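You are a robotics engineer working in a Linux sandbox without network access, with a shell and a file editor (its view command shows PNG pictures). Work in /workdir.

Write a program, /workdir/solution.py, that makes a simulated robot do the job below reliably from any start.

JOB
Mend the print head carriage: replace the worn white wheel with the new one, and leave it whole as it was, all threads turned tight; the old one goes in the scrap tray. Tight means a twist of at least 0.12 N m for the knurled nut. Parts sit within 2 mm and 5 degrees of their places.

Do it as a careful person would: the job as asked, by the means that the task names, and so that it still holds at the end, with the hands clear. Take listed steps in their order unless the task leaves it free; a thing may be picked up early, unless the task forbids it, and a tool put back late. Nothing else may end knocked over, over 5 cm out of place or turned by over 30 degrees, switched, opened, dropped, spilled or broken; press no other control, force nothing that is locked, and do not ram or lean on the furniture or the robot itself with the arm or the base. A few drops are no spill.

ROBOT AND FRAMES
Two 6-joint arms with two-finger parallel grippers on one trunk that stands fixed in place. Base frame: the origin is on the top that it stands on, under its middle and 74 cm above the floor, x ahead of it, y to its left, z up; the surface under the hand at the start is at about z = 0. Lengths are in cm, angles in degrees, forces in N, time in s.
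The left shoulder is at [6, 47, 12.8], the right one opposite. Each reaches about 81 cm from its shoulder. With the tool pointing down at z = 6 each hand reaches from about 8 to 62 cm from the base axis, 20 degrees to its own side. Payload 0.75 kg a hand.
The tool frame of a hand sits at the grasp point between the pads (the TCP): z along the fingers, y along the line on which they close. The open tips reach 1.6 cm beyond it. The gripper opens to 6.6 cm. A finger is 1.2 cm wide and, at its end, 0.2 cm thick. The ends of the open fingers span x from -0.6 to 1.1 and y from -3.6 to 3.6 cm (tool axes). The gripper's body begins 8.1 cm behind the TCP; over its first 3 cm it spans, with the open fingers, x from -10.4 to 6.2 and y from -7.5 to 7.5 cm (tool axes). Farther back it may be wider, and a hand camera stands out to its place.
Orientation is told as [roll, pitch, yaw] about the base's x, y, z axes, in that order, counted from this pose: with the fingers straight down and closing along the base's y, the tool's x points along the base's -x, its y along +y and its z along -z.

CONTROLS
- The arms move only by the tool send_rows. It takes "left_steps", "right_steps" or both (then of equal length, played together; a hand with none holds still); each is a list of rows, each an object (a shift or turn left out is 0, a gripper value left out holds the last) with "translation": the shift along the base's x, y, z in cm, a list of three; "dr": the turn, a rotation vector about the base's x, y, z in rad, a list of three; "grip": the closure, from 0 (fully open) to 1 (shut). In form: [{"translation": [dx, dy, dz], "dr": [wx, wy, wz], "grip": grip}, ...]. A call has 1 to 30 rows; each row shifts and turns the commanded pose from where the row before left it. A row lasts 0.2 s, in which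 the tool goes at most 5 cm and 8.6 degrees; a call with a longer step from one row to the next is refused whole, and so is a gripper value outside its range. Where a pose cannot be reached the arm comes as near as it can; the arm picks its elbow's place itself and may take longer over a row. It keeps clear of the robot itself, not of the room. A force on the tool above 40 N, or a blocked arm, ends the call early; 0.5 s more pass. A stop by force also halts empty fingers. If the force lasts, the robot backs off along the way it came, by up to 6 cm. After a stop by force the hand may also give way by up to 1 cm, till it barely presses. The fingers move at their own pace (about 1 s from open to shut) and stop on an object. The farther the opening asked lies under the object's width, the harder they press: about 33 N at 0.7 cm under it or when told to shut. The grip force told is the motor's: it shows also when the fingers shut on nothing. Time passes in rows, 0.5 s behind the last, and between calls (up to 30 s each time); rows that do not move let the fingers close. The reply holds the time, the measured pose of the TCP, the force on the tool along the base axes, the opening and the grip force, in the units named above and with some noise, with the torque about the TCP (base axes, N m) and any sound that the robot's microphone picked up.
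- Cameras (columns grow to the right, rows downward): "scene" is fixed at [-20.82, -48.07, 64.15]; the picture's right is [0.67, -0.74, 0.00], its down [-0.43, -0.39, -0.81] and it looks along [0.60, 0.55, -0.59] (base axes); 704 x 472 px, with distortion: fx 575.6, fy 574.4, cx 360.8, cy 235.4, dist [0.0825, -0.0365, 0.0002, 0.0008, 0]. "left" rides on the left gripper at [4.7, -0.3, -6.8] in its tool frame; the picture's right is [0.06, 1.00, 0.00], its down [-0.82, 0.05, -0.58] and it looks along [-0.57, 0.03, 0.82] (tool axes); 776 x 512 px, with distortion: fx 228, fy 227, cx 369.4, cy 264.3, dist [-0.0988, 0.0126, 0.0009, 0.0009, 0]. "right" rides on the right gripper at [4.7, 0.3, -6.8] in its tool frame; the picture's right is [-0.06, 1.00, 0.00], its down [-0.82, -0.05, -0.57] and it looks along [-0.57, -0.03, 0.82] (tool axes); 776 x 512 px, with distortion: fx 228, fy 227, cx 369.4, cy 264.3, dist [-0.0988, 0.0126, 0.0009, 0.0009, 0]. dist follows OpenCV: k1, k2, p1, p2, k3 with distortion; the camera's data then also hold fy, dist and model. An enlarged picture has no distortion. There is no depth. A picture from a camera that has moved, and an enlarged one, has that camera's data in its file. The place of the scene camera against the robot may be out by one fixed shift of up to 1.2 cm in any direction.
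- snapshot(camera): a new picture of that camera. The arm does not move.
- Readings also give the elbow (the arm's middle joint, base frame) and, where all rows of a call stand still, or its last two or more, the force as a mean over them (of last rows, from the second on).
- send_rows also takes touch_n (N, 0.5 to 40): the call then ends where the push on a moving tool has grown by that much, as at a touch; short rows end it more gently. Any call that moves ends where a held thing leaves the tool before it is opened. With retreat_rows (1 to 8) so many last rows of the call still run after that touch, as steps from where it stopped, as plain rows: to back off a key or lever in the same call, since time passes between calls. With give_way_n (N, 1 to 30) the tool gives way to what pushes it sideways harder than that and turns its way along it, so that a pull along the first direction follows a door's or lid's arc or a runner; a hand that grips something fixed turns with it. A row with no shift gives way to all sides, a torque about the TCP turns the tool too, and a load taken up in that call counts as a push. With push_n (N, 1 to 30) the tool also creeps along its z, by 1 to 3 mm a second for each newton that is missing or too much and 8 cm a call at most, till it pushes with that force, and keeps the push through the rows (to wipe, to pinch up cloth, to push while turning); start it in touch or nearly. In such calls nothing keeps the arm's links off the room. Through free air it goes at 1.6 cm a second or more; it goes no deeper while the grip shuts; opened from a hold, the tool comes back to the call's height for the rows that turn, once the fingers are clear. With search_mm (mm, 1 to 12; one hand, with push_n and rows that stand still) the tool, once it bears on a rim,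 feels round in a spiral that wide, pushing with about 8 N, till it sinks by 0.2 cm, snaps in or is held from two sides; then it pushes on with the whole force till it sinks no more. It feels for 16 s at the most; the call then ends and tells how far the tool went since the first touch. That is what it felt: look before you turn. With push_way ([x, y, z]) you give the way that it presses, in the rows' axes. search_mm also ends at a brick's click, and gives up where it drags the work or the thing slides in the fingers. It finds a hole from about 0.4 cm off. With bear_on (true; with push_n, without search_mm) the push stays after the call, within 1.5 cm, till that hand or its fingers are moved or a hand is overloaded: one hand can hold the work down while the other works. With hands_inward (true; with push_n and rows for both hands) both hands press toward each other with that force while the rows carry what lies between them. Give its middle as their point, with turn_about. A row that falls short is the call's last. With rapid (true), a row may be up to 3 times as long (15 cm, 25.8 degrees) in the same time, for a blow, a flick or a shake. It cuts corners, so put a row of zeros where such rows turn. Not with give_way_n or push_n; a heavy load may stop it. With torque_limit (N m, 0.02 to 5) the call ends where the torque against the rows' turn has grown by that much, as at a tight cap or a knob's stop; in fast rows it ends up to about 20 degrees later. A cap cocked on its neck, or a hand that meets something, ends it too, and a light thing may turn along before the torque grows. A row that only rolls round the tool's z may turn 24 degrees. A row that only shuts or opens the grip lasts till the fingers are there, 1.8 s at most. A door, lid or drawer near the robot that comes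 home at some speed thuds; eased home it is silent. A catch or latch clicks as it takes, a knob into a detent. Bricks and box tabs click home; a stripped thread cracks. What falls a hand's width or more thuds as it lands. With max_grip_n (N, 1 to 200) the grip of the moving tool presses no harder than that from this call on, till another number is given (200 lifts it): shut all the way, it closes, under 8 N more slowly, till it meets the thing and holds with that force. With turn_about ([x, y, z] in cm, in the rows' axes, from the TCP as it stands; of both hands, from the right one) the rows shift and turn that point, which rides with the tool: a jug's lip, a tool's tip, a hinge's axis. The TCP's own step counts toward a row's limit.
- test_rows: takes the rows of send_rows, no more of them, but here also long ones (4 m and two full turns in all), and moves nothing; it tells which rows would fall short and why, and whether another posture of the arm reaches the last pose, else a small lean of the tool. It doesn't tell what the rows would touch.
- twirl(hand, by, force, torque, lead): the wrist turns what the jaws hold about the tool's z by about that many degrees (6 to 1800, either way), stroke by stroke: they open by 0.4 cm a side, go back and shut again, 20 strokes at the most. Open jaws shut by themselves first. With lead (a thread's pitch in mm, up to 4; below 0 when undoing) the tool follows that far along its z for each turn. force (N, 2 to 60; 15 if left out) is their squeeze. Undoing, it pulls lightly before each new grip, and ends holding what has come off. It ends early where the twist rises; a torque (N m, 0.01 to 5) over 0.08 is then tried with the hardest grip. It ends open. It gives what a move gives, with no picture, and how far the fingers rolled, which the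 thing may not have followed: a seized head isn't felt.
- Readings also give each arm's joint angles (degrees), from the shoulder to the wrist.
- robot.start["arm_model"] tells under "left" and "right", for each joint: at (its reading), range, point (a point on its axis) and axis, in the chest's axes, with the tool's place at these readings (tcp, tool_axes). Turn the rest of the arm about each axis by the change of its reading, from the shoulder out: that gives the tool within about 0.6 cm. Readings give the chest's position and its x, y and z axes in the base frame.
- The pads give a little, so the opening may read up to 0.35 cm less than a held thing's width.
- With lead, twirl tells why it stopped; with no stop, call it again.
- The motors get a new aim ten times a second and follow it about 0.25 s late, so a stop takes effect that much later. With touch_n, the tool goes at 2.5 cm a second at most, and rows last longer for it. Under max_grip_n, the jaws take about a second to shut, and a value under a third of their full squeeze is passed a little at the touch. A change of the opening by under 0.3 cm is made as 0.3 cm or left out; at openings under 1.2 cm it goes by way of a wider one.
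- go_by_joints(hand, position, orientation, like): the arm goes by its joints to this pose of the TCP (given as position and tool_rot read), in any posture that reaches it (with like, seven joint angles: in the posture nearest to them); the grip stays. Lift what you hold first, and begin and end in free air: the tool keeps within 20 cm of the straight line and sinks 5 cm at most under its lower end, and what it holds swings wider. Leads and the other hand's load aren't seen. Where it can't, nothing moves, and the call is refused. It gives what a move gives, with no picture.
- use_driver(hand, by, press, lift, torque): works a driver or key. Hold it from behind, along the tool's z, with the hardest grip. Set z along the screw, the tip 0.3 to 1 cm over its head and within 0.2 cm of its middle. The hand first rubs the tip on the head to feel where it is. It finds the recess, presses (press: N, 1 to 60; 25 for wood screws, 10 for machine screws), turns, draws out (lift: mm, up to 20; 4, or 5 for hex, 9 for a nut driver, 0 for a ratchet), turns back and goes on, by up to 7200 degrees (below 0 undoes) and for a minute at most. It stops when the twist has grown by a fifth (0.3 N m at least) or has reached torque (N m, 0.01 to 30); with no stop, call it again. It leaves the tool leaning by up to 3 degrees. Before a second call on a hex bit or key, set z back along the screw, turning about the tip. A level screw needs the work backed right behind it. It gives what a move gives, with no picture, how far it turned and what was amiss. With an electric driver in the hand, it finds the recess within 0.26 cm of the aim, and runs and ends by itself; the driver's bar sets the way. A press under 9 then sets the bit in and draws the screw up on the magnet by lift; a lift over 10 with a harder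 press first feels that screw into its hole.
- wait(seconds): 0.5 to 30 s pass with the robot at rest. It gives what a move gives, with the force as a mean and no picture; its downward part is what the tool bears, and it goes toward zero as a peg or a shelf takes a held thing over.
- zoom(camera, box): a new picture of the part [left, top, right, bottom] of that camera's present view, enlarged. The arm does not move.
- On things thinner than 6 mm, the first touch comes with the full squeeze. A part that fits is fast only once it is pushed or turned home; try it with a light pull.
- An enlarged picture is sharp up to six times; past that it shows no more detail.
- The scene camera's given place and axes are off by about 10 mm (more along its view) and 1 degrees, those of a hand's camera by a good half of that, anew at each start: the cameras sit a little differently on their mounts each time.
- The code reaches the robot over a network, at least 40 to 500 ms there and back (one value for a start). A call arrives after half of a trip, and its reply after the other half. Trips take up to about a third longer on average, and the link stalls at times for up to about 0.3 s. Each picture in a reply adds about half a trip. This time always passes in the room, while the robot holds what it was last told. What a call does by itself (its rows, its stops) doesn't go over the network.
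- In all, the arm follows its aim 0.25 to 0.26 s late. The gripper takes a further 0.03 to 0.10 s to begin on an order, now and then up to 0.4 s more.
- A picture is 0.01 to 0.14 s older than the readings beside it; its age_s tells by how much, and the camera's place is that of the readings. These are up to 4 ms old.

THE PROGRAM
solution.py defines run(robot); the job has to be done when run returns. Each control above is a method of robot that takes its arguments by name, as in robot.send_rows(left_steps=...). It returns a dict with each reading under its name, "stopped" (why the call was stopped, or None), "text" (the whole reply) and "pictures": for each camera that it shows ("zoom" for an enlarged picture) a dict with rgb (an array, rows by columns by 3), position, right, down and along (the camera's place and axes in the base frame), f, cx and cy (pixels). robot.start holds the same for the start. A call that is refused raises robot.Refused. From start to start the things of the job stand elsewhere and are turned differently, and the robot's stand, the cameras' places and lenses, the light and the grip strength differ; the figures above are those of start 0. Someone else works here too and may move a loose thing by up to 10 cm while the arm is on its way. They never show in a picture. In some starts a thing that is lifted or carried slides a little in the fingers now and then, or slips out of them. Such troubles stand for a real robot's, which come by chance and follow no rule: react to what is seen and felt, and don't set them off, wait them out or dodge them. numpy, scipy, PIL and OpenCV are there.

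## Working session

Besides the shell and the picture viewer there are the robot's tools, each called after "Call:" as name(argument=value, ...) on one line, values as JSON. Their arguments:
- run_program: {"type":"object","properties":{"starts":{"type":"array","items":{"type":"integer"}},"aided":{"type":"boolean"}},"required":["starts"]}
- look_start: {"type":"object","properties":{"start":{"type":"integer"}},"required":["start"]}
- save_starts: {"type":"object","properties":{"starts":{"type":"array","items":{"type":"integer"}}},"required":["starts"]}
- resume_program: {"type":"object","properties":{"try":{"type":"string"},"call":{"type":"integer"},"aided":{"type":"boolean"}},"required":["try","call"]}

Start 0 reads:
time: 0.0
left_position: [29.99, 47.13, 31.54]
left_tool_rot: [-0.1, 1.0, 0.1]
left_ft_force: [-0.4, 0.3, 0.4]
left_moment: [0.02, 0.02, 0.03]
left_grip_width: 6.61
left_grasp_force: 0.0
left_joint angles: [-0.3, -19.6, 0.0, 93.3, 0.1, 107.3, -0.3]
left_elbow: [1.5, 47.01, 43.09]
right_position: [28.78, -30.37, 32.04]
right_tool_rot: [-0.5, 0.8, 0.1]
right_ft_force: [-0.1, -0.1, 0.1]
right_moment: [0.01, 0.01, -0.01]
right_grip_width: 6.61
right_grasp_force: 0.1
right_joint angles: [36.1, -11.6, 0.0, 84.9, 0.1, 107.7, 35.9]
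right_elbow: [5.91, -47.09, 43.39]
chest position: [0.0, -0.0, 12.78]
chest axes: [[1.0, 0.0004, 0.0], [-0.0004, 1.0, 0.0], [0.0, 0.0, 1.0]]
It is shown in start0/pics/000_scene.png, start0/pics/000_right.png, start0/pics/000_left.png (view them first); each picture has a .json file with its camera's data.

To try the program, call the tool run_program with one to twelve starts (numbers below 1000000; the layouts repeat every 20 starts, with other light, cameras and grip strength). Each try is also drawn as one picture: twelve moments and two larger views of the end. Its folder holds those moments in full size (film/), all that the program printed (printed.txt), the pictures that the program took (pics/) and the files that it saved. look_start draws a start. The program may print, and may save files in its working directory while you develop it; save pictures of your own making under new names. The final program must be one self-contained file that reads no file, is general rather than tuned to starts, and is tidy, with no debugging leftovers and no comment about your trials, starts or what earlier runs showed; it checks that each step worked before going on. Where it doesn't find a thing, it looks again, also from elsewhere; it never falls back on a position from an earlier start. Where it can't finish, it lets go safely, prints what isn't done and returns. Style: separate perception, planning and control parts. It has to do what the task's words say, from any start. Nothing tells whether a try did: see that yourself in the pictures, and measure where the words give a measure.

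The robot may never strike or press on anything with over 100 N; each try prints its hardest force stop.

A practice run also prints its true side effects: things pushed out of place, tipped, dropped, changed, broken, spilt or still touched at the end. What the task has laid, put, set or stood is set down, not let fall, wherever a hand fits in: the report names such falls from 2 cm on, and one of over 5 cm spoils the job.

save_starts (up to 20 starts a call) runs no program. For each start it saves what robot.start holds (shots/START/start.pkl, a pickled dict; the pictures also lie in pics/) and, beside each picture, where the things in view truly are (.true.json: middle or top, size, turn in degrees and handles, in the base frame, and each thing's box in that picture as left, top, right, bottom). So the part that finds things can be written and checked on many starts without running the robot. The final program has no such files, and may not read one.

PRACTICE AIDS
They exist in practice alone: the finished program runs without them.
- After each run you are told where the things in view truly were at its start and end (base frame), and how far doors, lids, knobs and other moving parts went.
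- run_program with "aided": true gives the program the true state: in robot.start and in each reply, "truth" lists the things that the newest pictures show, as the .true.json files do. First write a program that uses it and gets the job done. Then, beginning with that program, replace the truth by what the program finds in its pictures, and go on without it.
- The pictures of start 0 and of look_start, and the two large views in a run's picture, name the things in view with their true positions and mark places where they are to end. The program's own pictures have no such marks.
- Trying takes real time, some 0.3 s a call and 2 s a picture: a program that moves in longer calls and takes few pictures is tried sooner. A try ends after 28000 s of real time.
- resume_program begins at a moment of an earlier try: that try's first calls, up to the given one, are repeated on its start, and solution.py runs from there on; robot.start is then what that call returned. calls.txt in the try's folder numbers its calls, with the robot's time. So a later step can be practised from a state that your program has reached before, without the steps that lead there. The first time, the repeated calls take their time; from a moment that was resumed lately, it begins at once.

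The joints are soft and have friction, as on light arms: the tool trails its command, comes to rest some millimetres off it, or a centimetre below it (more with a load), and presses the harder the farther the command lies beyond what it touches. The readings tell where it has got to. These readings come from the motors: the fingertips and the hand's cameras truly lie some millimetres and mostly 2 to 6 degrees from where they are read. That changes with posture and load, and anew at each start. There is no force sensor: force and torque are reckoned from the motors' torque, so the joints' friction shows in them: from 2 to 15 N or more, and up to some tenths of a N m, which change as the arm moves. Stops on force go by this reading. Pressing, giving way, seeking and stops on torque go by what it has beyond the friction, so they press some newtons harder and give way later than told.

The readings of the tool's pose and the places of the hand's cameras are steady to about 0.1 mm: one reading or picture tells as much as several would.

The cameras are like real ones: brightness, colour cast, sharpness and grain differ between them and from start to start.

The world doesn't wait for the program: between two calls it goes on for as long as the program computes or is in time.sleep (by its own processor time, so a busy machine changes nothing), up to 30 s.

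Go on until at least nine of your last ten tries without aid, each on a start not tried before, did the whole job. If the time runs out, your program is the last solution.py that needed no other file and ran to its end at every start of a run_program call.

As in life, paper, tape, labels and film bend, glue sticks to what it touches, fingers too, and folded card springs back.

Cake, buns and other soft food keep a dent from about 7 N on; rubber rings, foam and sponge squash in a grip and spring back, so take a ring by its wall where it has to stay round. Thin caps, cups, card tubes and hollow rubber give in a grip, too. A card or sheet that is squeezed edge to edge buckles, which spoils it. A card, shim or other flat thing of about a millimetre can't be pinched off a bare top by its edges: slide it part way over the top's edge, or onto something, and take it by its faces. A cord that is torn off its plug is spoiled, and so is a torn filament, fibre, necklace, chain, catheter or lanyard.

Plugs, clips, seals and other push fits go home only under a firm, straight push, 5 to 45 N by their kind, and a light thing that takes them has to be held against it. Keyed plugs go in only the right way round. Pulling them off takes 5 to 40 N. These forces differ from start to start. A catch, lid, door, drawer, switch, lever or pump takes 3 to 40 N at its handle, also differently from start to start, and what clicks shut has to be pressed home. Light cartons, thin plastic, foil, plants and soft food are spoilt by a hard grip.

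```bash
cd /workdir; ls -laR . | head -50; cat start0/pics/*.json; nproc; free -g; python3 -V
```

```text
.:
total 16
drwxr-xr-x  4 agent agent 4096 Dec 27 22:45 .
drwxr-xr-x 22 root  root  4096 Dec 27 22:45 ..
drwxr-xr-x  2 agent agent 4096 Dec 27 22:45 pics
drwxr-xr-x  3 agent agent 4096 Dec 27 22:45 start0

./pics:
total 8
drwxr-xr-x 2 agent agent 4096 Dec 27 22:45 .
drwxr-xr-x 4 agent agent 4096 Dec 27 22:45 ..

./start0:
total 12
drwxr-xr-x 3 agent agent 4096 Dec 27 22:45 .
drwxr-xr-x 4 agent agent 4096 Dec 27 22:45 ..
drwxr-xr-x 2 agent agent 4096 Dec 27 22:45 pics

./start0/pics:
total 1388
drwxr-xr-x 2 agent agent   4096 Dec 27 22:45 .
drwxr-xr-x 3 agent agent   4096 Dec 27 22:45 ..
-rw-r--r-- 1 agent agent    274 Jan  1  1970 000_left.json
-rw-r--r-- 1 agent agent 445610 Jan  1  1970 000_left.png
-rw-r--r-- 1 agent agent    275 Jan  1  1970 000_right.json
-rw-r--r-- 1 agent agent 535674 Jan  1  1970 000_right.png
-rw-r--r-- 1 agent agent    275 Jan  1  1970 000_scene.json
-rw-r--r-- 1 agent agent 413768 Jan  1  1970 000_scene.png
{"position": [25.39, 46.83, 38.43], "right": [-0.0607, 0.9981, -0.0004], "down": [0.8265, 0.0505, 0.5607], "along": [0.5597, 0.0337, -0.8281], "f": 228.0, "cx": 369.4, "cy": 264.3, "fy": 227.0, "dist": [-0.0988, 0.0126, 0.0009, 0.0009, 0], "model": "radial", "age_s": 0.116}{"position": [24.11, -30.07, 38.96], "right": [0.0581, 0.9983, -0.011], "down": [0.8249, -0.0417, 0.5638], "along": [0.5624, -0.0419, -0.8258], "f": 228.0, "cx": 369.4, "cy": 264.3, "fy": 227.0, "dist": [-0.0988, 0.0126, 0.0009, 0.0009, 0], "model": "radial", "age_s": 0.132}{"position": [-20.82, -48.07, 64.15], "right": [0.6727, -0.7399, 0.0], "down": [-0.4331, -0.3937, -0.8108], "along": [0.5999, 0.5454, -0.5853], "f": 575.6, "cx": 360.8, "cy": 235.4, "fy": 574.4, "dist":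 [0.0825, -0.0365, 0.0002, 0.0008, 0], "model": "radial", "age_s": 0.129}2
               total        used        free      shared  buff/cache   available
Mem:               3           0           3           0           0           3
Swap:              0           0           0
Python 3.13.15
```

View /workdir/start0/pics/000_scene.png

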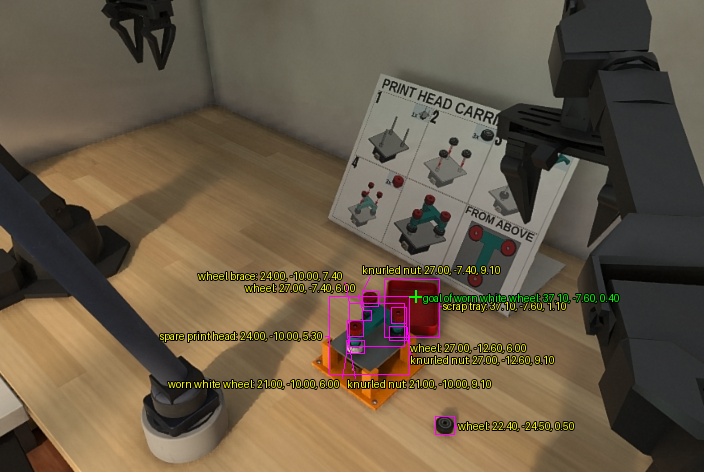

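View /workdir/start0/pics/000_right.png

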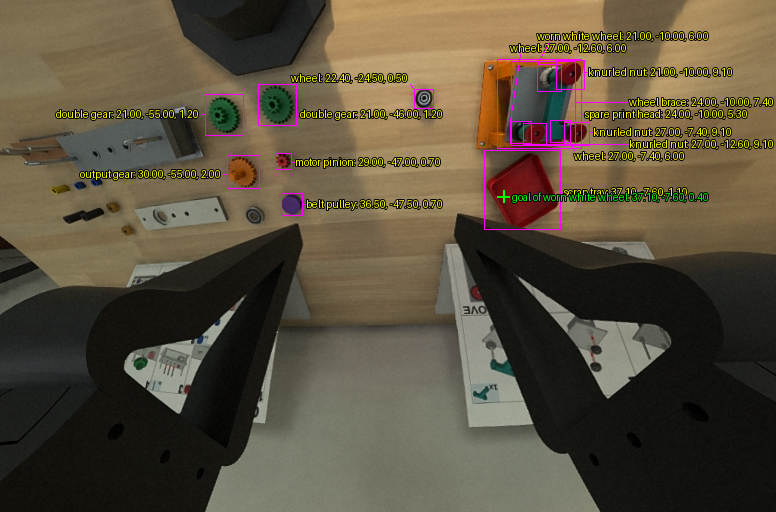

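View /workdir/start0/pics/000_left.png

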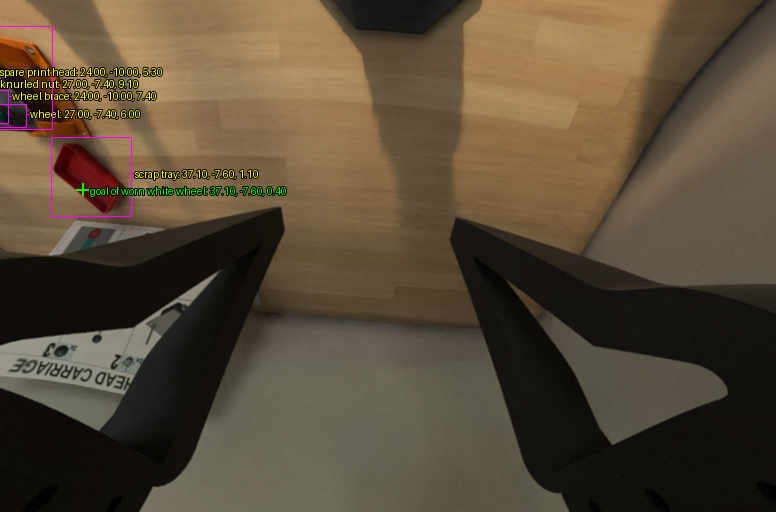

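Call:
save_starts(starts=[0,1,2,3,4,5,6,7,8,9,10,11,12,13,14,15,16,17,18,19])

```text
shots/0: start.pkl, pics/000_scene.true.json, pics/000_right.true.json, pics/000_left.true.json
shots/1: start.pkl, pics/000_scene.true.json, pics/000_right.true.json, pics/000_left.true.json
shots/2: start.pkl, pics/000_scene.true.json, pics/000_right.true.json, pics/000_left.true.json
shots/3: start.pkl, pics/000_scene.true.json, pics/000_right.true.json, pics/000_left.true.json
shots/4: start.pkl, pics/000_scene.true.json, pics/000_right.true.json, pics/000_left.true.json
shots/5: start.pkl, pics/000_scene.true.json, pics/000_right.true.json, pics/000_left.true.json
shots/6: start.pkl, pics/000_scene.true.json, pics/000_right.true.json, pics/000_left.true.json
shots/7: start.pkl, pics/000_scene.true.json, pics/000_right.true.json, pics/000_left.true.json
shots/8: start.pkl, pics/000_scene.true.json, pics/000_right.true.json, pics/000_left.true.json
shots/9: start.pkl, pics/000_scene.true.json, pics/000_right.true.json, pics/000_left.true.json
shots/10: start.pkl, pics/000_scene.true.json, pics/000_right.true.json, pics/000_left.true.json
shots/11: start.pkl, pics/000_scene.true.json, pics/000_right.true.json, pics/000_left.true.json
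shots/12: start.pkl, pics/000_scene.true.json, pics/000_right.true.json, pics/000_left.true.json
shots/13: start.pkl, pics/000_scene.true.json, pics/000_right.true.json, pics/000_left.true.json
shots/14: start.pkl, pics/000_scene.true.json, pics/000_right.true.json, pics/000_left.true.json
shots/15: start.pkl, pics/000_scene.true.json, pics/000_right.true.json, pics/000_left.true.json
shots/16: start.pkl, pics/000_scene.true.json, pics/000_right.true.json, pics/000_left.true.json
shots/17: start.pkl, pics/000_scene.true.json, pics/000_right.true.json, pics/000_left.true.json
shots/18: start.pkl, pics/000_scene.true.json, pics/000_right.true.json, pics/000_left.true.json
shots/19: start.pkl, pics/000_scene.true.json, pics/000_right.true.json, pics/000_left.true.json
```

```bash
cd /workdir; ls shots/0 shots/0/pics; cat shots/0/pics/000_scene.true.json; echo; cat shots/0/pics/000_right.true.json; echo; python3 -c "
import pickle
d=pickle.load(open('shots/0/start.pkl','rb'))
for k,v in d.items():
    if k=='pictures':
        for c,p in v.items(): print(c,{a:(b.shape if a=='rgb' else b) for a,b in p.items()})
    else: print(k,':',v)
"; pip list 2>/dev/null
```

```text
shots/0:
pics
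start.pkl

shots/0/pics:
000_left.json
000_left.png
000_left.true.json
000_right.json
000_right.png
000_right.true.json
000_scene.json
000_scene.png
000_scene.true.json
{"time_s": 0.0, "things": [{"name": "wheel", "centre": [22.4, -24.5, 0.5], "size": [2.4, 2.4, 1.0], "yaw": 137.0, "tilt": 0, "foot_top_z": [0.0, 1.0], "box": [435, 416, 454, 434]}, {"name": "wheel", "centre": [27.0, -7.4, 6.0], "size": [2.4, 2.4, 1.0], "yaw": -90.0, "tilt": 0, "foot_top_z": [5.5, 6.5], "box": [362, 310, 371, 320]}, {"name": "wheel", "centre": [27.0, -12.6, 6.0], "size": [2.4, 2.4, 1.0], "yaw": -90.0, "tilt": 0, "foot_top_z": [5.5, 6.5], "box": [389, 326, 406, 340]}, {"name": "wheel brace", "centre": [24.0, -10.0, 7.4], "size": [7.0, 7.7, 1.8], "yaw": -90.0, "tilt": 0, "foot_top_z": [6.5, 8.3], "box": [349, 303, 404, 346]}, {"name": "knurled nut", "centre": [21.0, -10.0, 9.1], "size": [2.1, 2.1, 1.4], "yaw": -90.0, "tilt": 0, "foot_top_z": [8.4, 9.8], "box": [347, 320, 363, 336]}, {"name": "knurled nut", "centre": [27.0, -7.4, 9.1], "size": [2.1, 2.1, 1.4], "yaw": -90.0, "tilt": 0, "foot_top_z": [8.4, 9.8], "box": [362, 291, 378, 306]}, {"name": "knurled nut", "centre": [27.0, -12.6, 9.1], "size": [2.1, 2.1, 1.4], "yaw": -90.0, "tilt": 0, "foot_top_z": [8.4, 9.8], "box": [391, 307, 406, 323]}, {"name": "worn white wheel", "centre": [21.0, -10.0, 6.0], "size": [2.4, 2.4, 1.0], "yaw": -90.0, "tilt": 0, "foot_top_z": [5.5, 6.5], "box": [346, 340, 364, 353]}, {"name": "scrap", "top": [37.1, -7.6, 0.4], "size": [10.4, 7.9], "yaw": 36.0}, {"name": "motor pinion", "centre": [29.0, -47.0, 0.7], "size": [2.4, 2.3, 1.4], "yaw": -90.0, "tilt": 0, "foot_top_z": [0.0, 1.4]}, {"name": "double gear", "centre": [21.0, -46.0, 1.2], "size": [5.1, 5.1, 2.3], "yaw": -90.0, "tilt": 0, "foot_top_z": [0.0, 2.3]},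 {"name": "spare print head", "centre": [24.0, -10.0, 5.3], "size": [8.0, 8.8, 8.4], "yaw": -90.0, "tilt": 0, "foot_top_z": [1.1, 9.5], "box": [329, 296, 409, 374]}, {"name": "belt pulley", "centre": [36.5, -47.5, 0.7], "size": [3.4, 3.4, 1.4], "yaw": -90.0, "tilt": 0, "foot_top_z": [0.0, 1.4]}, {"name": "output gear", "centre": [30.0, -55.0, 2.0], "size": [5.1, 5.1, 4.0], "yaw": -90.0, "tilt": 0, "foot_top_z": [0.0, 4.1]}, {"name": "scrap tray", "centre": [37.1, -7.6, 1.1], "size": [11.0, 8.5, 2.2], "yaw": 36.0, "tilt": 0, "foot_top_z": [0.0, 2.2], "box": [384, 279, 439, 337]}, {"name": "double gear", "centre": [21.0, -55.0, 1.2], "size": [5.1, 5.1, 2.3], "yaw": -90.0, "tilt": 0, "foot_top_z": [0.0, 2.3]}]}
{"time_s": 0.0, "things": [{"name": "wheel", "centre": [22.4, -24.5, 0.5], "size": [2.4, 2.4, 1.0], "yaw": 137.0, "tilt": 0, "foot_top_z": [0.0, 1.0], "box": [414, 89, 433, 108]}, {"name": "wheel", "centre": [27.0, -7.4, 6.0], "size": [2.4, 2.4, 1.0], "yaw": -90.0, "tilt": 0, "foot_top_z": [5.5, 6.5], "box": [550, 120, 570, 142]}, {"name": "wheel", "centre": [27.0, -12.6, 6.0], "size": [2.4, 2.4, 1.0], "yaw": -90.0, "tilt": 0, "foot_top_z": [5.5, 6.5], "box": [510, 121, 531, 143]}, {"name": "wheel brace", "centre": [24.0, -10.0, 7.4], "size": [7.0, 7.7, 1.8], "yaw": -90.0, "tilt": 0, "foot_top_z": [6.5, 8.3], "box": [511, 61, 575, 145]}, {"name": "knurled nut", "centre": [21.0, -10.0, 9.1], "size": [2.1, 2.1, 1.4], "yaw": -90.0, "tilt": 0, "foot_top_z": [8.4, 9.8], "box": [556, 60, 584, 89]}, {"name": "knurled nut", "centre": [27.0, -7.4, 9.1], "size": [2.1, 2.1, 1.4], "yaw": -90.0, "tilt": 0, "foot_top_z": [8.4, 9.8], "box": [564, 122, 589, 145]}, {"name": "knurled nut", "centre": [27.0, -12.6, 9.1], "size": [2.1, 2.1, 1.4], "yaw": -90.0, "tilt": 0, "foot_top_z": [8.4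, 9.8], "box": [523, 123, 546, 144]}, {"name": "worn white wheel", "centre": [21.0, -10.0, 6.0], "size": [2.4, 2.4, 1.0], "yaw": -90.0, "tilt": 0, "foot_top_z": [5.5, 6.5], "box": [537, 64, 561, 91]}, {"name": "scrap", "top": [37.1, -7.6, 0.4], "size": [10.4, 7.9], "yaw": 36.0}, {"name": "motor pinion", "centre": [29.0, -47.0, 0.7], "size": [2.4, 2.3, 1.4], "yaw": -90.0, "tilt": 0, "foot_top_z": [0.0, 1.4], "box": [275, 153, 291, 169]}, {"name": "double gear", "centre": [21.0, -46.0, 1.2], "size": [5.1, 5.1, 2.3], "yaw": -90.0, "tilt": 0, "foot_top_z": [0.0, 2.3], "box": [258, 84, 296, 125]}, {"name": "spare print head", "centre": [24.0, -10.0, 5.3], "size": [8.0, 8.8, 8.4], "yaw": -90.0, "tilt": 0, "foot_top_z": [1.1, 9.5], "box": [497, 59, 581, 148]}, {"name": "belt pulley", "centre": [36.5, -47.5, 0.7], "size": [3.4, 3.4, 1.4], "yaw": -90.0, "tilt": 0, "foot_top_z": [0.0, 1.4], "box": [281, 193, 302, 215]}, {"name": "output gear", "centre": [30.0, -55.0, 2.0], "size": [5.1, 5.1, 4.0], "yaw": -90.0, "tilt": 0, "foot_top_z": [0.0, 4.1], "box": [227, 155, 259, 188]}, {"name": "scrap tray", "centre": [37.1, -7.6, 1.1], "size": [11.0, 8.5, 2.2], "yaw": 36.0, "tilt": 0, "foot_top_z": [0.0, 2.2], "box": [484, 150, 560, 229]}, {"name": "double gear", "centre": [21.0, -55.0, 1.2], "size": [5.1, 5.1, 2.3], "yaw": -90.0, "tilt": 0, "foot_top_z": [0.0, 2.3], "box": [205, 94, 243, 135]}]}
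stopped : None
text : time: 0.0
left_position: [29.99, 47.13, 31.54]
left_tool_rot: [-0.1, 1.0, 0.1]
left_ft_force: [-0.4, 0.3, 0.4]
left_moment: [0.02, 0.02, 0.03]
left_grip_width: 6.61
left_grasp_force: 0.0
left_joint angles: [-0.3, -19.6, 0.0, 93.3, 0.1, 107.3, -0.3]
left_elbow: [1.5, 47.01, 43.09]
right_position: [28.78, -30.37, 32.04]
right_tool_rot: [-0.5, 0.8, 0.1]
right_ft_force: [-0.1, -0.1, 0.1]
right_moment: [0.01, 0.01, -0.01]
right_grip_width: 6.61
right_grasp_force: 0.1
right_joint angles: [36.1, -11.6, 0.0, 84.9, 0.1, 107.7, 35.9]
right_elbow: [5.91, -47.09, 43.39]
chest position: [0.0, -0.0, 12.78]
chest axes: [[1.0, 0.0004, 0.0], [-0.0004, 1.0, 0.0], [0.0, 0.0, 1.0]]
time : 0.0
left_position : [29.99, 47.13, 31.54]
left_tool_rot : [-0.1, 1.0, 0.1]
left_ft_force : [-0.4, 0.3, 0.4]
left_moment : [0.02, 0.02, 0.03]
left_grip_width : 6.61
left_grasp_force : 0.0
left_joint angles : [-0.3, -19.6, 0.0, 93.3, 0.1, 107.3, -0.3]
left_elbow : [1.5, 47.01, 43.09]
right_position : [28.78, -30.37, 32.04]
right_tool_rot : [-0.5, 0.8, 0.1]
right_ft_force : [-0.1, -0.1, 0.1]
right_moment : [0.01, 0.01, -0.01]
right_grip_width : 6.61
right_grasp_force : 0.1
right_joint angles : [36.1, -11.6, 0.0, 84.9, 0.1, 107.7, 35.9]
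right_elbow : [5.91, -47.09, 43.39]
chest position : [0.0, -0.0, 12.78]
chest axes : [[1.0, 0.0004, 0.0], [-0.0004, 1.0, 0.0], [0.0, 0.0, 1.0]]
scene {'position': array([-20.82, -48.07,  64.15]), 'right': array([ 0.6727, -0.7399,  0.    ]), 'down': array([-0.4331, -0.3937, -0.8108]), 'along': array([ 0.5999,  0.5454, -0.5853]), 'f': 575.6, 'cx': 360.8, 'cy': 235.4, 'fy': 574.4, 'dist': array([ 0.0825, -0.0365,  0.0002,  0.0008,  0.    ]), 'model': 'radial', 'age_s': 0.129, 'rgb': (472, 704, 3)}
right {'position': array([ 24.11, -30.07,  38.96]), 'right': array([ 0.0581,  0.9983, -0.011 ]), 'down': array([ 0.8249, -0.0417,  0.5638]), 'along': array([ 0.5624, -0.0419, -0.8258]), 'f': 228.0, 'cx': 369.4, 'cy': 264.3, 'fy': 227.0, 'dist': array([-0.0988,  0.0126,  0.0009,  0.0009,  0.    ]), 'model': 'radial', 'age_s': 0.132, 'rgb': (512, 776, 3)}
left {'position': array([25.39, 46.83, 38.43]), 'right': array([-6.070e-02,  9.981e-01, -4.000e-04]), 'down': array([0.8265, 0.0505, 0.5607]), 'along': array([ 0.5597,  0.0337, -0.8281]), 'f': 228.0, 'cx': 369.4, 'cy': 264.3, 'fy': 227.0, 'dist': array([-0.0988,  0.0126,  0.0009,  0.0009,  0.    ]), 'model': 'radial', 'age_s': 0.116, 'rgb': (512, 776, 3)}
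arm_model : {'left': {'at': [-0.3, -19.58, 0.01, 93.25, 0.05, 107.35, -0.27], 'range': [[-175.0, 175.0], [-104.0, 70.0], [0.0, 0.0], [2.0, 178.0], [-175.0, 175.0], [-105.0, 126.0], [-175.0, 175.0]], 'point': [[6.0, 47.0, -4.8], [6.0, 47.0, 0.0], [6.0, 47.0, 0.0], [1.56, 46.98, 30.26], [20.75, 47.08, 35.89], [30.35, 47.13, 38.7], [30.16, 47.12, 28.22]], 'axis': [[0.0, 0.0, -1.0], [-0.0052, 1.0, 0.0], [0.0, 0.0, 0.0], [-0.0052, 1.0, 0.0], [-0.9597, -0.005, -0.2811], [-0.0049, 1.0, -0.0008], [0.0178, 0.0009, 0.9998]], 'slides': [False, False, False, False, False, False, False], 'tcp': [30.0, 47.11, 18.73], 'tool_axes': [[-0.9999, -0.001, 0.017], [-0.001, 1.0, -0.0009], [-0.017, -0.0009, -0.9999]]}, 'right': {'at': [36.06, -11.6, 0.0, 84.86, 0.06, 107.75, 35.93], 'range': [[-175.0, 175.0], [-104.0, 70.0], [0.0, 0.0], [2.0, 178.0], [-175.0, 175.0], [-105.0, 126.0], [-175.0, 175.0]], 'point': [[6.0, -47.0, -4.8], [6.0, -47.0, 0.0], [6.0, -47.0, 0.0], [5.84, -47.12, 30.59], [21.32, -35.84, 36.35], [29.06, -30.21, 39.23], [28.91, -30.31, 28.76]], 'axis': [[0.0, 0.0, 1.0], [-0.5886, 0.8084, 0.0], [0.0, 0.0, 0.0], [-0.5886, 0.8084, 0.0], [0.7741, 0.5637, 0.2881], [-0.5889, 0.8082, 0.001], [-0.0148, -0.0095, -0.9998]], 'slides': [False, False, False, False, False, False, False], 'tcp': [28.78, -30.4, 19.26], 'tool_axes': [[-0.9999, -0.0017, 0.014], [-0.0019, 1.0, -0.0095], [-0.014, -0.0095, -0.9999]]}}
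```

```bash
cd /workdir; mkdir -p dev view; cat > dev/list.py <<'E'
import json,pickle,glob
for s in range(20):
    d=pickle.load(open(f'shots/{s}/start.pkl','rb'))
    print('---',s,d['left_position'],d['right_position'],d['right_tool_rot'],d['chest position'], d['pictures']['scene']['position'], d['pictures']['right']['f'], d['pictures']['right']['rgb'].shape)
    t=json.load(open(f'shots/{s}/pics/000_scene.true.json'))['things']
    for x in t:
        if x['name'] in('wheel','worn white wheel','scrap tray','spare print head') or x['name'] not in ('knurled nut','wheel brace','scrap','motor pinion','double gear','belt pulley','output gear'):
            print('   ',x['name'],x.get('centre'),x.get('size'),x.get('yaw'), 'box' in x)
E
python3 dev/list.py; python3 -c "import cv2,scipy,numpy;print(cv2.__version__,scipy.__version__,numpy.__version__)"; python3 -c "import matplotlib"; python3 -c "import mujoco"
```

```text
--- 0 [29.99, 47.13, 31.54] [28.78, -30.37, 32.04] [-0.5, 0.8, 0.1] [0.0, -0.0, 12.78] [-20.82 -48.07  64.15] 228.0 (512, 776, 3)
    wheel [22.4, -24.5, 0.5] [2.4, 2.4, 1.0] 137.0 True
    wheel [27.0, -7.4, 6.0] [2.4, 2.4, 1.0] -90.0 True
    wheel [27.0, -12.6, 6.0] [2.4, 2.4, 1.0] -90.0 True
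    worn white wheel [21.0, -10.0, 6.0] [2.4, 2.4, 1.0] -90.0 True
    spare print head [24.0, -10.0, 5.3] [8.0, 8.8, 8.4] -90.0 True
    scrap tray [37.1, -7.6, 1.1] [11.0, 8.5, 2.2] 36.0 True
--- 1 [33.0, 12.5, 23.48] [30.35, -18.06, 23.58] [-0.9, 0.7, 0.3] [-0.0, -0.0, 12.83] [-26.46  40.81  70.91] 228.0 (512, 776, 3)
    wheel [12.6, -15.8, 0.5] [2.4, 2.4, 1.0] 82.0 True
    wheel [27.0, 2.6, 6.0] [2.4, 2.4, 1.0] -90.0 True
    wheel [27.0, -2.6, 6.0] [2.4, 2.4, 1.0] -90.0 True
    worn white wheel [21.0, 0.0, 6.0] [2.4, 2.4, 1.0] -90.0 True
    scrap tray [31.0, 11.8, 1.1] [11.0, 8.5, 2.2] 10.0 True
    spare print head [24.0, 0.0, 5.3] [8.0, 8.8, 8.4] -90.0 True
    carriage leaflet [53.0, -9.3, 13.3] [42.0, 19.3, 26.5] -89.0 True
--- 2 [28.48, 4.74, 27.22] [31.3, -16.1, 23.53] [-0.9, 0.8, 0.4] [-0.0, 0.01, 12.81] [-10.51  57.92 107.88] 228.0 (512, 776, 3)
    wheel [14.8, -10.3, 0.5] [2.4, 2.4, 1.0] 76.0 True
    wheel [32.0, -2.4, 6.0] [2.4, 2.4, 1.0] -90.0 True
    wheel [32.0, -7.6, 6.0] [2.4, 2.4, 1.0] -90.0 True
    worn white wheel [26.0, -5.0, 6.0] [2.4, 2.4, 1.0] -90.0 True
    spare print head [29.0, -5.0, 5.3] [8.0, 8.8, 8.4] -90.0 True
    scrap tray [30.0, 12.0, 1.1] [11.0, 8.5, 2.2] -90.0 True
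    carriage leaflet [55.2, -11.6, 13.3] [42.0, 19.3, 26.5] -106.0 True
--- 3 [32.94, 12.67, 23.41] [27.38, -8.93, 28.01] [-1.1, 0.7, 0.5] [0.0, 0.0, 12.8] [ 20.33 -73.48  59.47] 228.0 (512, 776, 3)
    wheel [45.9, 5.0, 0.5] [2.4, 2.4, 1.0] -32.0 True
    wheel [32.0, 2.6, 6.0] [2.4, 2.4, 1.0] -90.0 False
    wheel [32.0, -2.6, 6.0] [2.4, 2.4, 1.0] -90.0 True
    worn white wheel [26.0, 0.0, 6.0] [2.4, 2.4, 1.0] -90.0 True
    scrap tray [36.7, 11.3, 1.1] [11.0, 8.5, 2.2] 177.0 True
    spare print head [29.0, 0.0, 5.3] [8.0, 8.8, 8.4] -90.0 True
    carriage leaflet [60.8, -13.3, 13.3] [42.0, 19.3, 26.5] -85.0 True
--- 4 [30.97, 44.32, 30.36] [39.47, -46.89, 20.21] [-0.1, 1.2, 0.0] [0.0, 0.01, 12.79] [-18.44 -40.75  95.51] 228.0 (512, 776, 3)
    wheel [15.4, 23.3, 0.5] [2.4, 2.4, 1.0] 14.0 True
    wheel [27.0, 12.6, 6.0] [2.4, 2.4, 1.0] -90.0 True
    wheel [27.0, 7.4, 6.0] [2.4, 2.4, 1.0] -90.0 True
    worn white wheel [21.0, 10.0, 6.0] [2.4, 2.4, 1.0] -90.0 True
    gearbox bridge [36.0, -52.0, 0.5] [20.8, 4.8, 1.0] -90.0 False
    gearbox leaflet [56.9, -52.0, 13.3] [42.0, 19.3, 26.5] -90.0 True
    ball bearing [38.0, -35.5, 0.5] [3.5, 3.5, 1.0] -90.0 False
    gearbox frame [22.5, -52.0, 6.1] [21.6, 8.0, 12.1] -90.0 False
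--- 5 [32.96, 12.61, 23.49] [31.29, -16.2, 23.5] [-0.9, 0.8, 0.4] [-0.0, 0.01, 12.79] [-22.41  43.98  56.85] 228.0 (512, 776, 3)
    wheel [32.5, -9.0, 0.5] [2.4, 2.4, 1.0] -155.0 True
    wheel [27.0, 2.6, 6.0] [2.4, 2.4, 1.0] -90.0 True
    wheel [27.0, -2.6, 6.0] [2.4, 2.4, 1.0] -90.0 True
    worn white wheel [21.0, 0.0, 6.0] [2.4, 2.4, 1.0] -90.0 True
    scrap tray [25.4, 12.3, 1.1] [11.0, 8.5, 2.2] 172.0 True
    carriage leaflet [52.0, 4.7, 13.3] [42.0, 19.3, 26.5] -81.0 True
    spare print head [24.0, 0.0, 5.3] [8.0, 8.8, 8.4] -90.0 True
--- 6 [32.11, 30.91, 32.92] [39.45, -47.01, 20.22] [0.0, 1.1, 0.3] [0.01, 0.01, 12.8] [-33.02 -43.27  83.91] 228.0 (512, 776, 3)
    wheel [15.2, 14.8, 0.5] [2.4, 2.4, 1.0] -152.0 True
    wheel [27.0, 7.6, 6.0] [2.4, 2.4, 1.0] -90.0 True
    wheel [27.0, 2.4, 6.0] [2.4, 2.4, 1.0] -90.0 True
    worn white wheel [21.0, 5.0, 6.0] [2.4, 2.4, 1.0] -90.0 True
    ball bearing [38.0, -40.5, 0.5] [3.5, 3.5, 1.0] -90.0 True
    gearbox bridge [36.0, -57.0, 0.5] [20.8, 4.8, 1.0] -90.0 False
    gearbox leaflet [56.9, -57.0, 13.3] [42.0, 19.3, 26.5] -90.0 True
    gearbox frame [22.5, -57.0, 6.1] [21.6, 8.0, 12.1] -90.0 False
--- 7 [32.61, 13.58, 23.49] [27.58, -8.19, 28.07] [-1.0, 0.5, 0.4] [-0.0, -0.01, 12.8] [11.65 73.17 56.01] 228.0 (512, 776, 3)
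    wheel [41.2, 7.4, 0.5] [2.4, 2.4, 1.0] 79.0 True
    wheel [32.0, 2.6, 6.0] [2.4, 2.4, 1.0] -90.0 True
    wheel [32.0, -2.6, 6.0] [2.4, 2.4, 1.0] -90.0 False
    worn white wheel [26.0, 0.0, 6.0] [2.4, 2.4, 1.0] -90.0 True
    scrap tray [30.0, 17.0, 1.1] [11.0, 8.5, 2.2] -90.0 True
    spare print head [29.0, 0.0, 5.3] [8.0, 8.8, 8.4] -90.0 True
    carriage leaflet [58.8, 10.6, 13.3] [42.0, 19.3, 26.5] -98.0 True
--- 8 [31.78, 15.35, 23.49] [33.45, -10.9, 23.47] [-0.9, 0.7, 0.5] [0.01, 0.0, 12.8] [-25.61  47.95  57.66] 228.0 (512, 776, 3)
    wheel [38.2, 8.5, 0.5] [2.4, 2.4, 1.0] 159.0 True
    wheel [27.0, 2.6, 6.0] [2.4, 2.4, 1.0] -90.0 True
    wheel [27.0, -2.6, 6.0] [2.4, 2.4, 1.0] -90.0 True
    worn white wheel [21.0, 0.0, 6.0] [2.4, 2.4, 1.0] -90.0 True
    carriage leaflet [51.4, -6.1, 13.3] [42.0, 19.3, 26.5] -90.0 True
    scrap tray [25.0, 17.0, 1.1] [11.0, 8.5, 2.2] -90.0 True
    spare print head [24.0, 0.0, 5.3] [8.0, 8.8, 8.4] -90.0 True
--- 9 [32.9, 12.91, 26.26] [33.05, -12.19, 23.44] [-1.0, 0.8, 0.4] [-0.02, -0.01, 12.8] [-17.03 -42.83  66.51] 228.0 (512, 776, 3)
    wheel [21.3, -15.1, 0.5] [2.4, 2.4, 1.0] 164.0 True
    wheel [27.0, 2.6, 6.0] [2.4, 2.4, 1.0] -90.0 True
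    wheel [27.0, -2.6, 6.0] [2.4, 2.4, 1.0] -90.0 True
    worn white wheel [21.0, 0.0, 6.0] [2.4, 2.4, 1.0] -90.0 True
    spare print head [24.0, 0.0, 5.3] [8.0, 8.8, 8.4] -90.0 True
    scrap tray [26.4, 12.4, 1.1] [11.0, 8.5, 2.2] 173.0 True
    carriage leaflet [52.8, -0.9, 13.3] [42.0, 19.3, 26.5] -93.0 True
--- 10 [34.89, 4.94, 23.38] [34.74, -23.23, 23.62] [-0.8, 0.7, 0.2] [0.01, -0.01, 12.79] [ -5.43 -35.85  75.22] 228.0 (512, 776, 3)
    wheel [31.0, -21.4, 0.5] [2.4, 2.4, 1.0] -74.0 True
    wheel [32.0, -2.4, 6.0] [2.4, 2.4, 1.0] -90.0 True
    wheel [32.0, -7.6, 6.0] [2.4, 2.4, 1.0] -90.0 True
    worn white wheel [26.0, -5.0, 6.0] [2.4, 2.4, 1.0] -90.0 True
    spare print head [29.0, -5.0, 5.3] [8.0, 8.8, 8.4] -90.0 True
    scrap tray [30.0, 12.0, 1.1] [11.0, 8.5, 2.2] -90.0 True
    carriage leaflet [54.0, -7.5, 13.3] [42.0, 19.3, 26.5] -109.0 True
--- 11 [27.48, 8.93, 28.74] [35.05, -22.68, 23.56] [-0.8, 0.9, 0.3] [0.01, -0.01, 12.78] [ -3.13 -41.33  81.38] 228.0 (512, 776, 3)
    wheel [24.2, -19.0, 0.5] [2.4, 2.4, 1.0] -90.0 True
    wheel [32.0, 2.6, 6.0] [2.4, 2.4, 1.0] -90.0 True
    wheel [32.0, -2.6, 6.0] [2.4, 2.4, 1.0] -90.0 True
    worn white wheel [26.0, 0.0, 6.0] [2.4, 2.4, 1.0] -90.0 True
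    spare print head [29.0, 0.0, 5.3] [8.0, 8.8, 8.4] -90.0 True
    scrap tray [40.4, 2.4, 1.1] [11.0, 8.5, 2.2] -75.0 True
--- 12 [32.51, 13.86, 23.49] [31.88, -15.12, 23.49] [-1.0, 0.8, 0.3] [0.0, -0.0, 12.81] [-25.97  44.88  68.47] 228.0 (512, 776, 3)
    wheel [16.0, -13.7, 0.5] [2.4, 2.4, 1.0] 18.0 True
    wheel [27.0, 2.6, 6.0] [2.4, 2.4, 1.0] -90.0 True
    wheel [27.0, -2.6, 6.0] [2.4, 2.4, 1.0] -90.0 True
    worn white wheel [21.0, 0.0, 6.0] [2.4, 2.4, 1.0] -90.0 True
    carriage leaflet [46.4, -5.2, 13.3] [42.0, 19.3, 26.5] -79.0 True
    scrap tray [25.0, 17.0, 1.1] [11.0, 8.5, 2.2] -90.0 True
    spare print head [24.0, 0.0, 5.3] [8.0, 8.8, 8.4] -90.0 True
--- 13 [33.83, 9.97, 23.39] [29.17, -20.03, 29.72] [-0.7, 0.7, 0.4] [-0.01, -0.01, 12.79] [-13.14  30.02  82.32] 228.0 (512, 776, 3)
    wheel [14.2, -10.4, 0.5] [2.4, 2.4, 1.0] 144.0 True
    wheel [32.0, -2.4, 6.0] [2.4, 2.4, 1.0] -90.0 True
    wheel [32.0, -7.6, 6.0] [2.4, 2.4, 1.0] -90.0 True
    worn white wheel [26.0, -5.0, 6.0] [2.4, 2.4, 1.0] -90.0 True
    scrap tray [30.0, 12.0, 1.1] [11.0, 8.5, 2.2] -90.0 True
    spare print head [29.0, -5.0, 5.3] [8.0, 8.8, 8.4] -90.0 True
    carriage leaflet [55.6, 4.1, 13.3] [42.0, 19.3, 26.5] -77.0 True
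--- 14 [28.27, 5.88, 27.16] [30.53, -17.79, 23.54] [-0.8, 0.8, 0.3] [-0.0, 0.0, 12.81] [-16.83 -19.12 124.63] 228.0 (512, 776, 3)
    wheel [19.4, -11.9, 0.5] [2.4, 2.4, 1.0] -49.0 True
    wheel [32.0, -2.4, 6.0] [2.4, 2.4, 1.0] -90.0 True
    wheel [32.0, -7.6, 6.0] [2.4, 2.4, 1.0] -90.0 True
    worn white wheel [26.0, -5.0, 6.0] [2.4, 2.4, 1.0] -90.0 True
    spare print head [29.0, -5.0, 5.3] [8.0, 8.8, 8.4] -90.0 True
    scrap tray [30.0, 12.0, 1.1] [11.0, 8.5, 2.2] -90.0 True
    carriage leaflet [54.9, 7.9, 13.3] [42.0, 19.3, 26.5] -94.0 True
--- 15 [28.46, 21.17, 28.93] [39.44, -46.95, 20.18] [-0.1, 1.2, 0.4] [-0.01, 0.0, 12.81] [-10.38  34.51  90.25] 228.0 (512, 776, 3)
    wheel [11.2, 10.0, 0.5] [2.4, 2.4, 1.0] -44.0 True
    wheel [27.0, 7.6, 6.0] [2.4, 2.4, 1.0] -90.0 True
    wheel [27.0, 2.4, 6.0] [2.4, 2.4, 1.0] -90.0 True
    worn white wheel [21.0, 5.0, 6.0] [2.4, 2.4, 1.0] -90.0 True
    ball bearing [38.0, -40.5, 0.5] [3.5, 3.5, 1.0] -90.0 True
    gearbox bridge [36.0, -57.0, 0.5] [20.8, 4.8, 1.0] -90.0 True
    gearbox leaflet [56.9, -57.0, 13.3] [42.0, 19.3, 26.5] -90.0 True
    gearbox frame [22.5, -57.0, 6.1] [21.6, 8.0, 12.1] -90.0 True
--- 16 [32.25, 14.41, 25.62] [33.18, -11.93, 25.56] [-0.9, 0.8, 0.5] [-0.01, -0.0, 12.81] [-21.87 -49.49 100.98] 228.0 (512, 776, 3)
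    wheel [28.4, -11.6, 0.5] [2.4, 2.4, 1.0] 102.0 True
    wheel [32.0, 2.6, 6.0] [2.4, 2.4, 1.0] -90.0 True
    wheel [32.0, -2.6, 6.0] [2.4, 2.4, 1.0] -90.0 True
    worn white wheel [26.0, 0.0, 6.0] [2.4, 2.4, 1.0] -90.0 True
    scrap tray [33.3, 12.0, 1.1] [11.0, 8.5, 2.2] 81.0 True
    spare print head [29.0, 0.0, 5.3] [8.0, 8.8, 8.4] -90.0 True
    carriage leaflet [55.4, 1.0, 13.3] [42.0, 19.3, 26.5] -97.0 True
--- 17 [39.58, 46.83, 25.94] [37.66, -40.88, 26.62] [-0.2, 1.1, 0.0] [-0.0, -0.0, 12.8] [-21.7  -49.27  75.21] 228.0 (512, 776, 3)
    wheel [25.4, -28.5, 0.5] [2.4, 2.4, 1.0] -93.0 True
    wheel [32.0, -7.4, 6.0] [2.4, 2.4, 1.0] -90.0 True
    wheel [32.0, -12.6, 6.0] [2.4, 2.4, 1.0] -90.0 True
    worn white wheel [26.0, -10.0, 6.0] [2.4, 2.4, 1.0] -90.0 True
    ball bearing [43.0, -55.5, 0.5] [3.5, 3.5, 1.0] -90.0 False
    motor shaft [27.5, -66.4, 6.9] None None False
--- 18 [28.82, 20.51, 28.79] [34.71, -5.67, 23.29] [-1.1, 0.8, 0.6] [-0.02, -0.01, 12.81] [  1.48 -31.21  80.11] 228.0 (512, 776, 3)
    wheel [35.6, -5.4, 0.5] [2.4, 2.4, 1.0] 150.0 True
    wheel [32.0, 7.6, 6.0] [2.4, 2.4, 1.0] -90.0 True
    wheel [32.0, 2.4, 6.0] [2.4, 2.4, 1.0] -90.0 True
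    worn white wheel [26.0, 5.0, 6.0] [2.4, 2.4, 1.0] -90.0 True
    spare print head [29.0, 5.0, 5.3] [8.0, 8.8, 8.4] -90.0 True
    carriage leaflet [57.2, -4.4, 13.3] [42.0, 19.3, 26.5] -98.0 True
    scrap tray [30.0, 22.0, 1.1] [11.0, 8.5, 2.2] -90.0 True
--- 19 [34.16, 8.81, 23.41] [30.61, -17.58, 27.43] [-0.8, 0.8, 0.4] [-0.0, -0.01, 12.79] [-20.57 -41.42  68.45] 228.0 (512, 776, 3)
    wheel [35.3, -15.4, 0.5] [2.4, 2.4, 1.0] -83.0 True
    wheel [27.0, 2.6, 6.0] [2.4, 2.4, 1.0] -90.0 True
    wheel [27.0, -2.6, 6.0] [2.4, 2.4, 1.0] -90.0 True
    worn white wheel [21.0, 0.0, 6.0] [2.4, 2.4, 1.0] -90.0 True
    scrap tray [33.1, 10.5, 1.1] [11.0, 8.5, 2.2] -6.0 True
    spare print head [24.0, 0.0, 5.3] [8.0, 8.8, 8.4] -90.0 True
    carriage leaflet [52.5, -10.9, 13.3] [42.0, 19.3, 26.5] -95.0 True
4.12.0 1.16.1 2.3.5Traceback (most recent call last):
  File "<string>", line 1, in <module>
    import matplotlib
ModuleNotFoundError: No module named 'matplotlib'
```

```bash
cd /workdir; python3 -c "
import pickle,cv2,numpy as np
for cam in ('scene','right'):
  for part in range(2):
    ims=[]
    for s in range(10*part,10*part+10):
        d=pickle.load(open(f'shots/{s}/start.pkl','rb'))
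        im=cv2.resize(d['pictures'][cam]['rgb'],(528,352),interpolation=cv2.INTER_AREA)[:,:,::-1].copy()
        cv2.putText(im,str(s),(5,25),0,0.8,(0,255,255),2)
        ims.append(im)
    ims+= [np.zeros_like(ims[0])]*2
    cv2.imwrite(f'view/all_{cam}{part}.png',np.vstack([np.hstack(ims[i*3:i*3+3]) for i in range(4)]))
"
```

```text
(no output)
```

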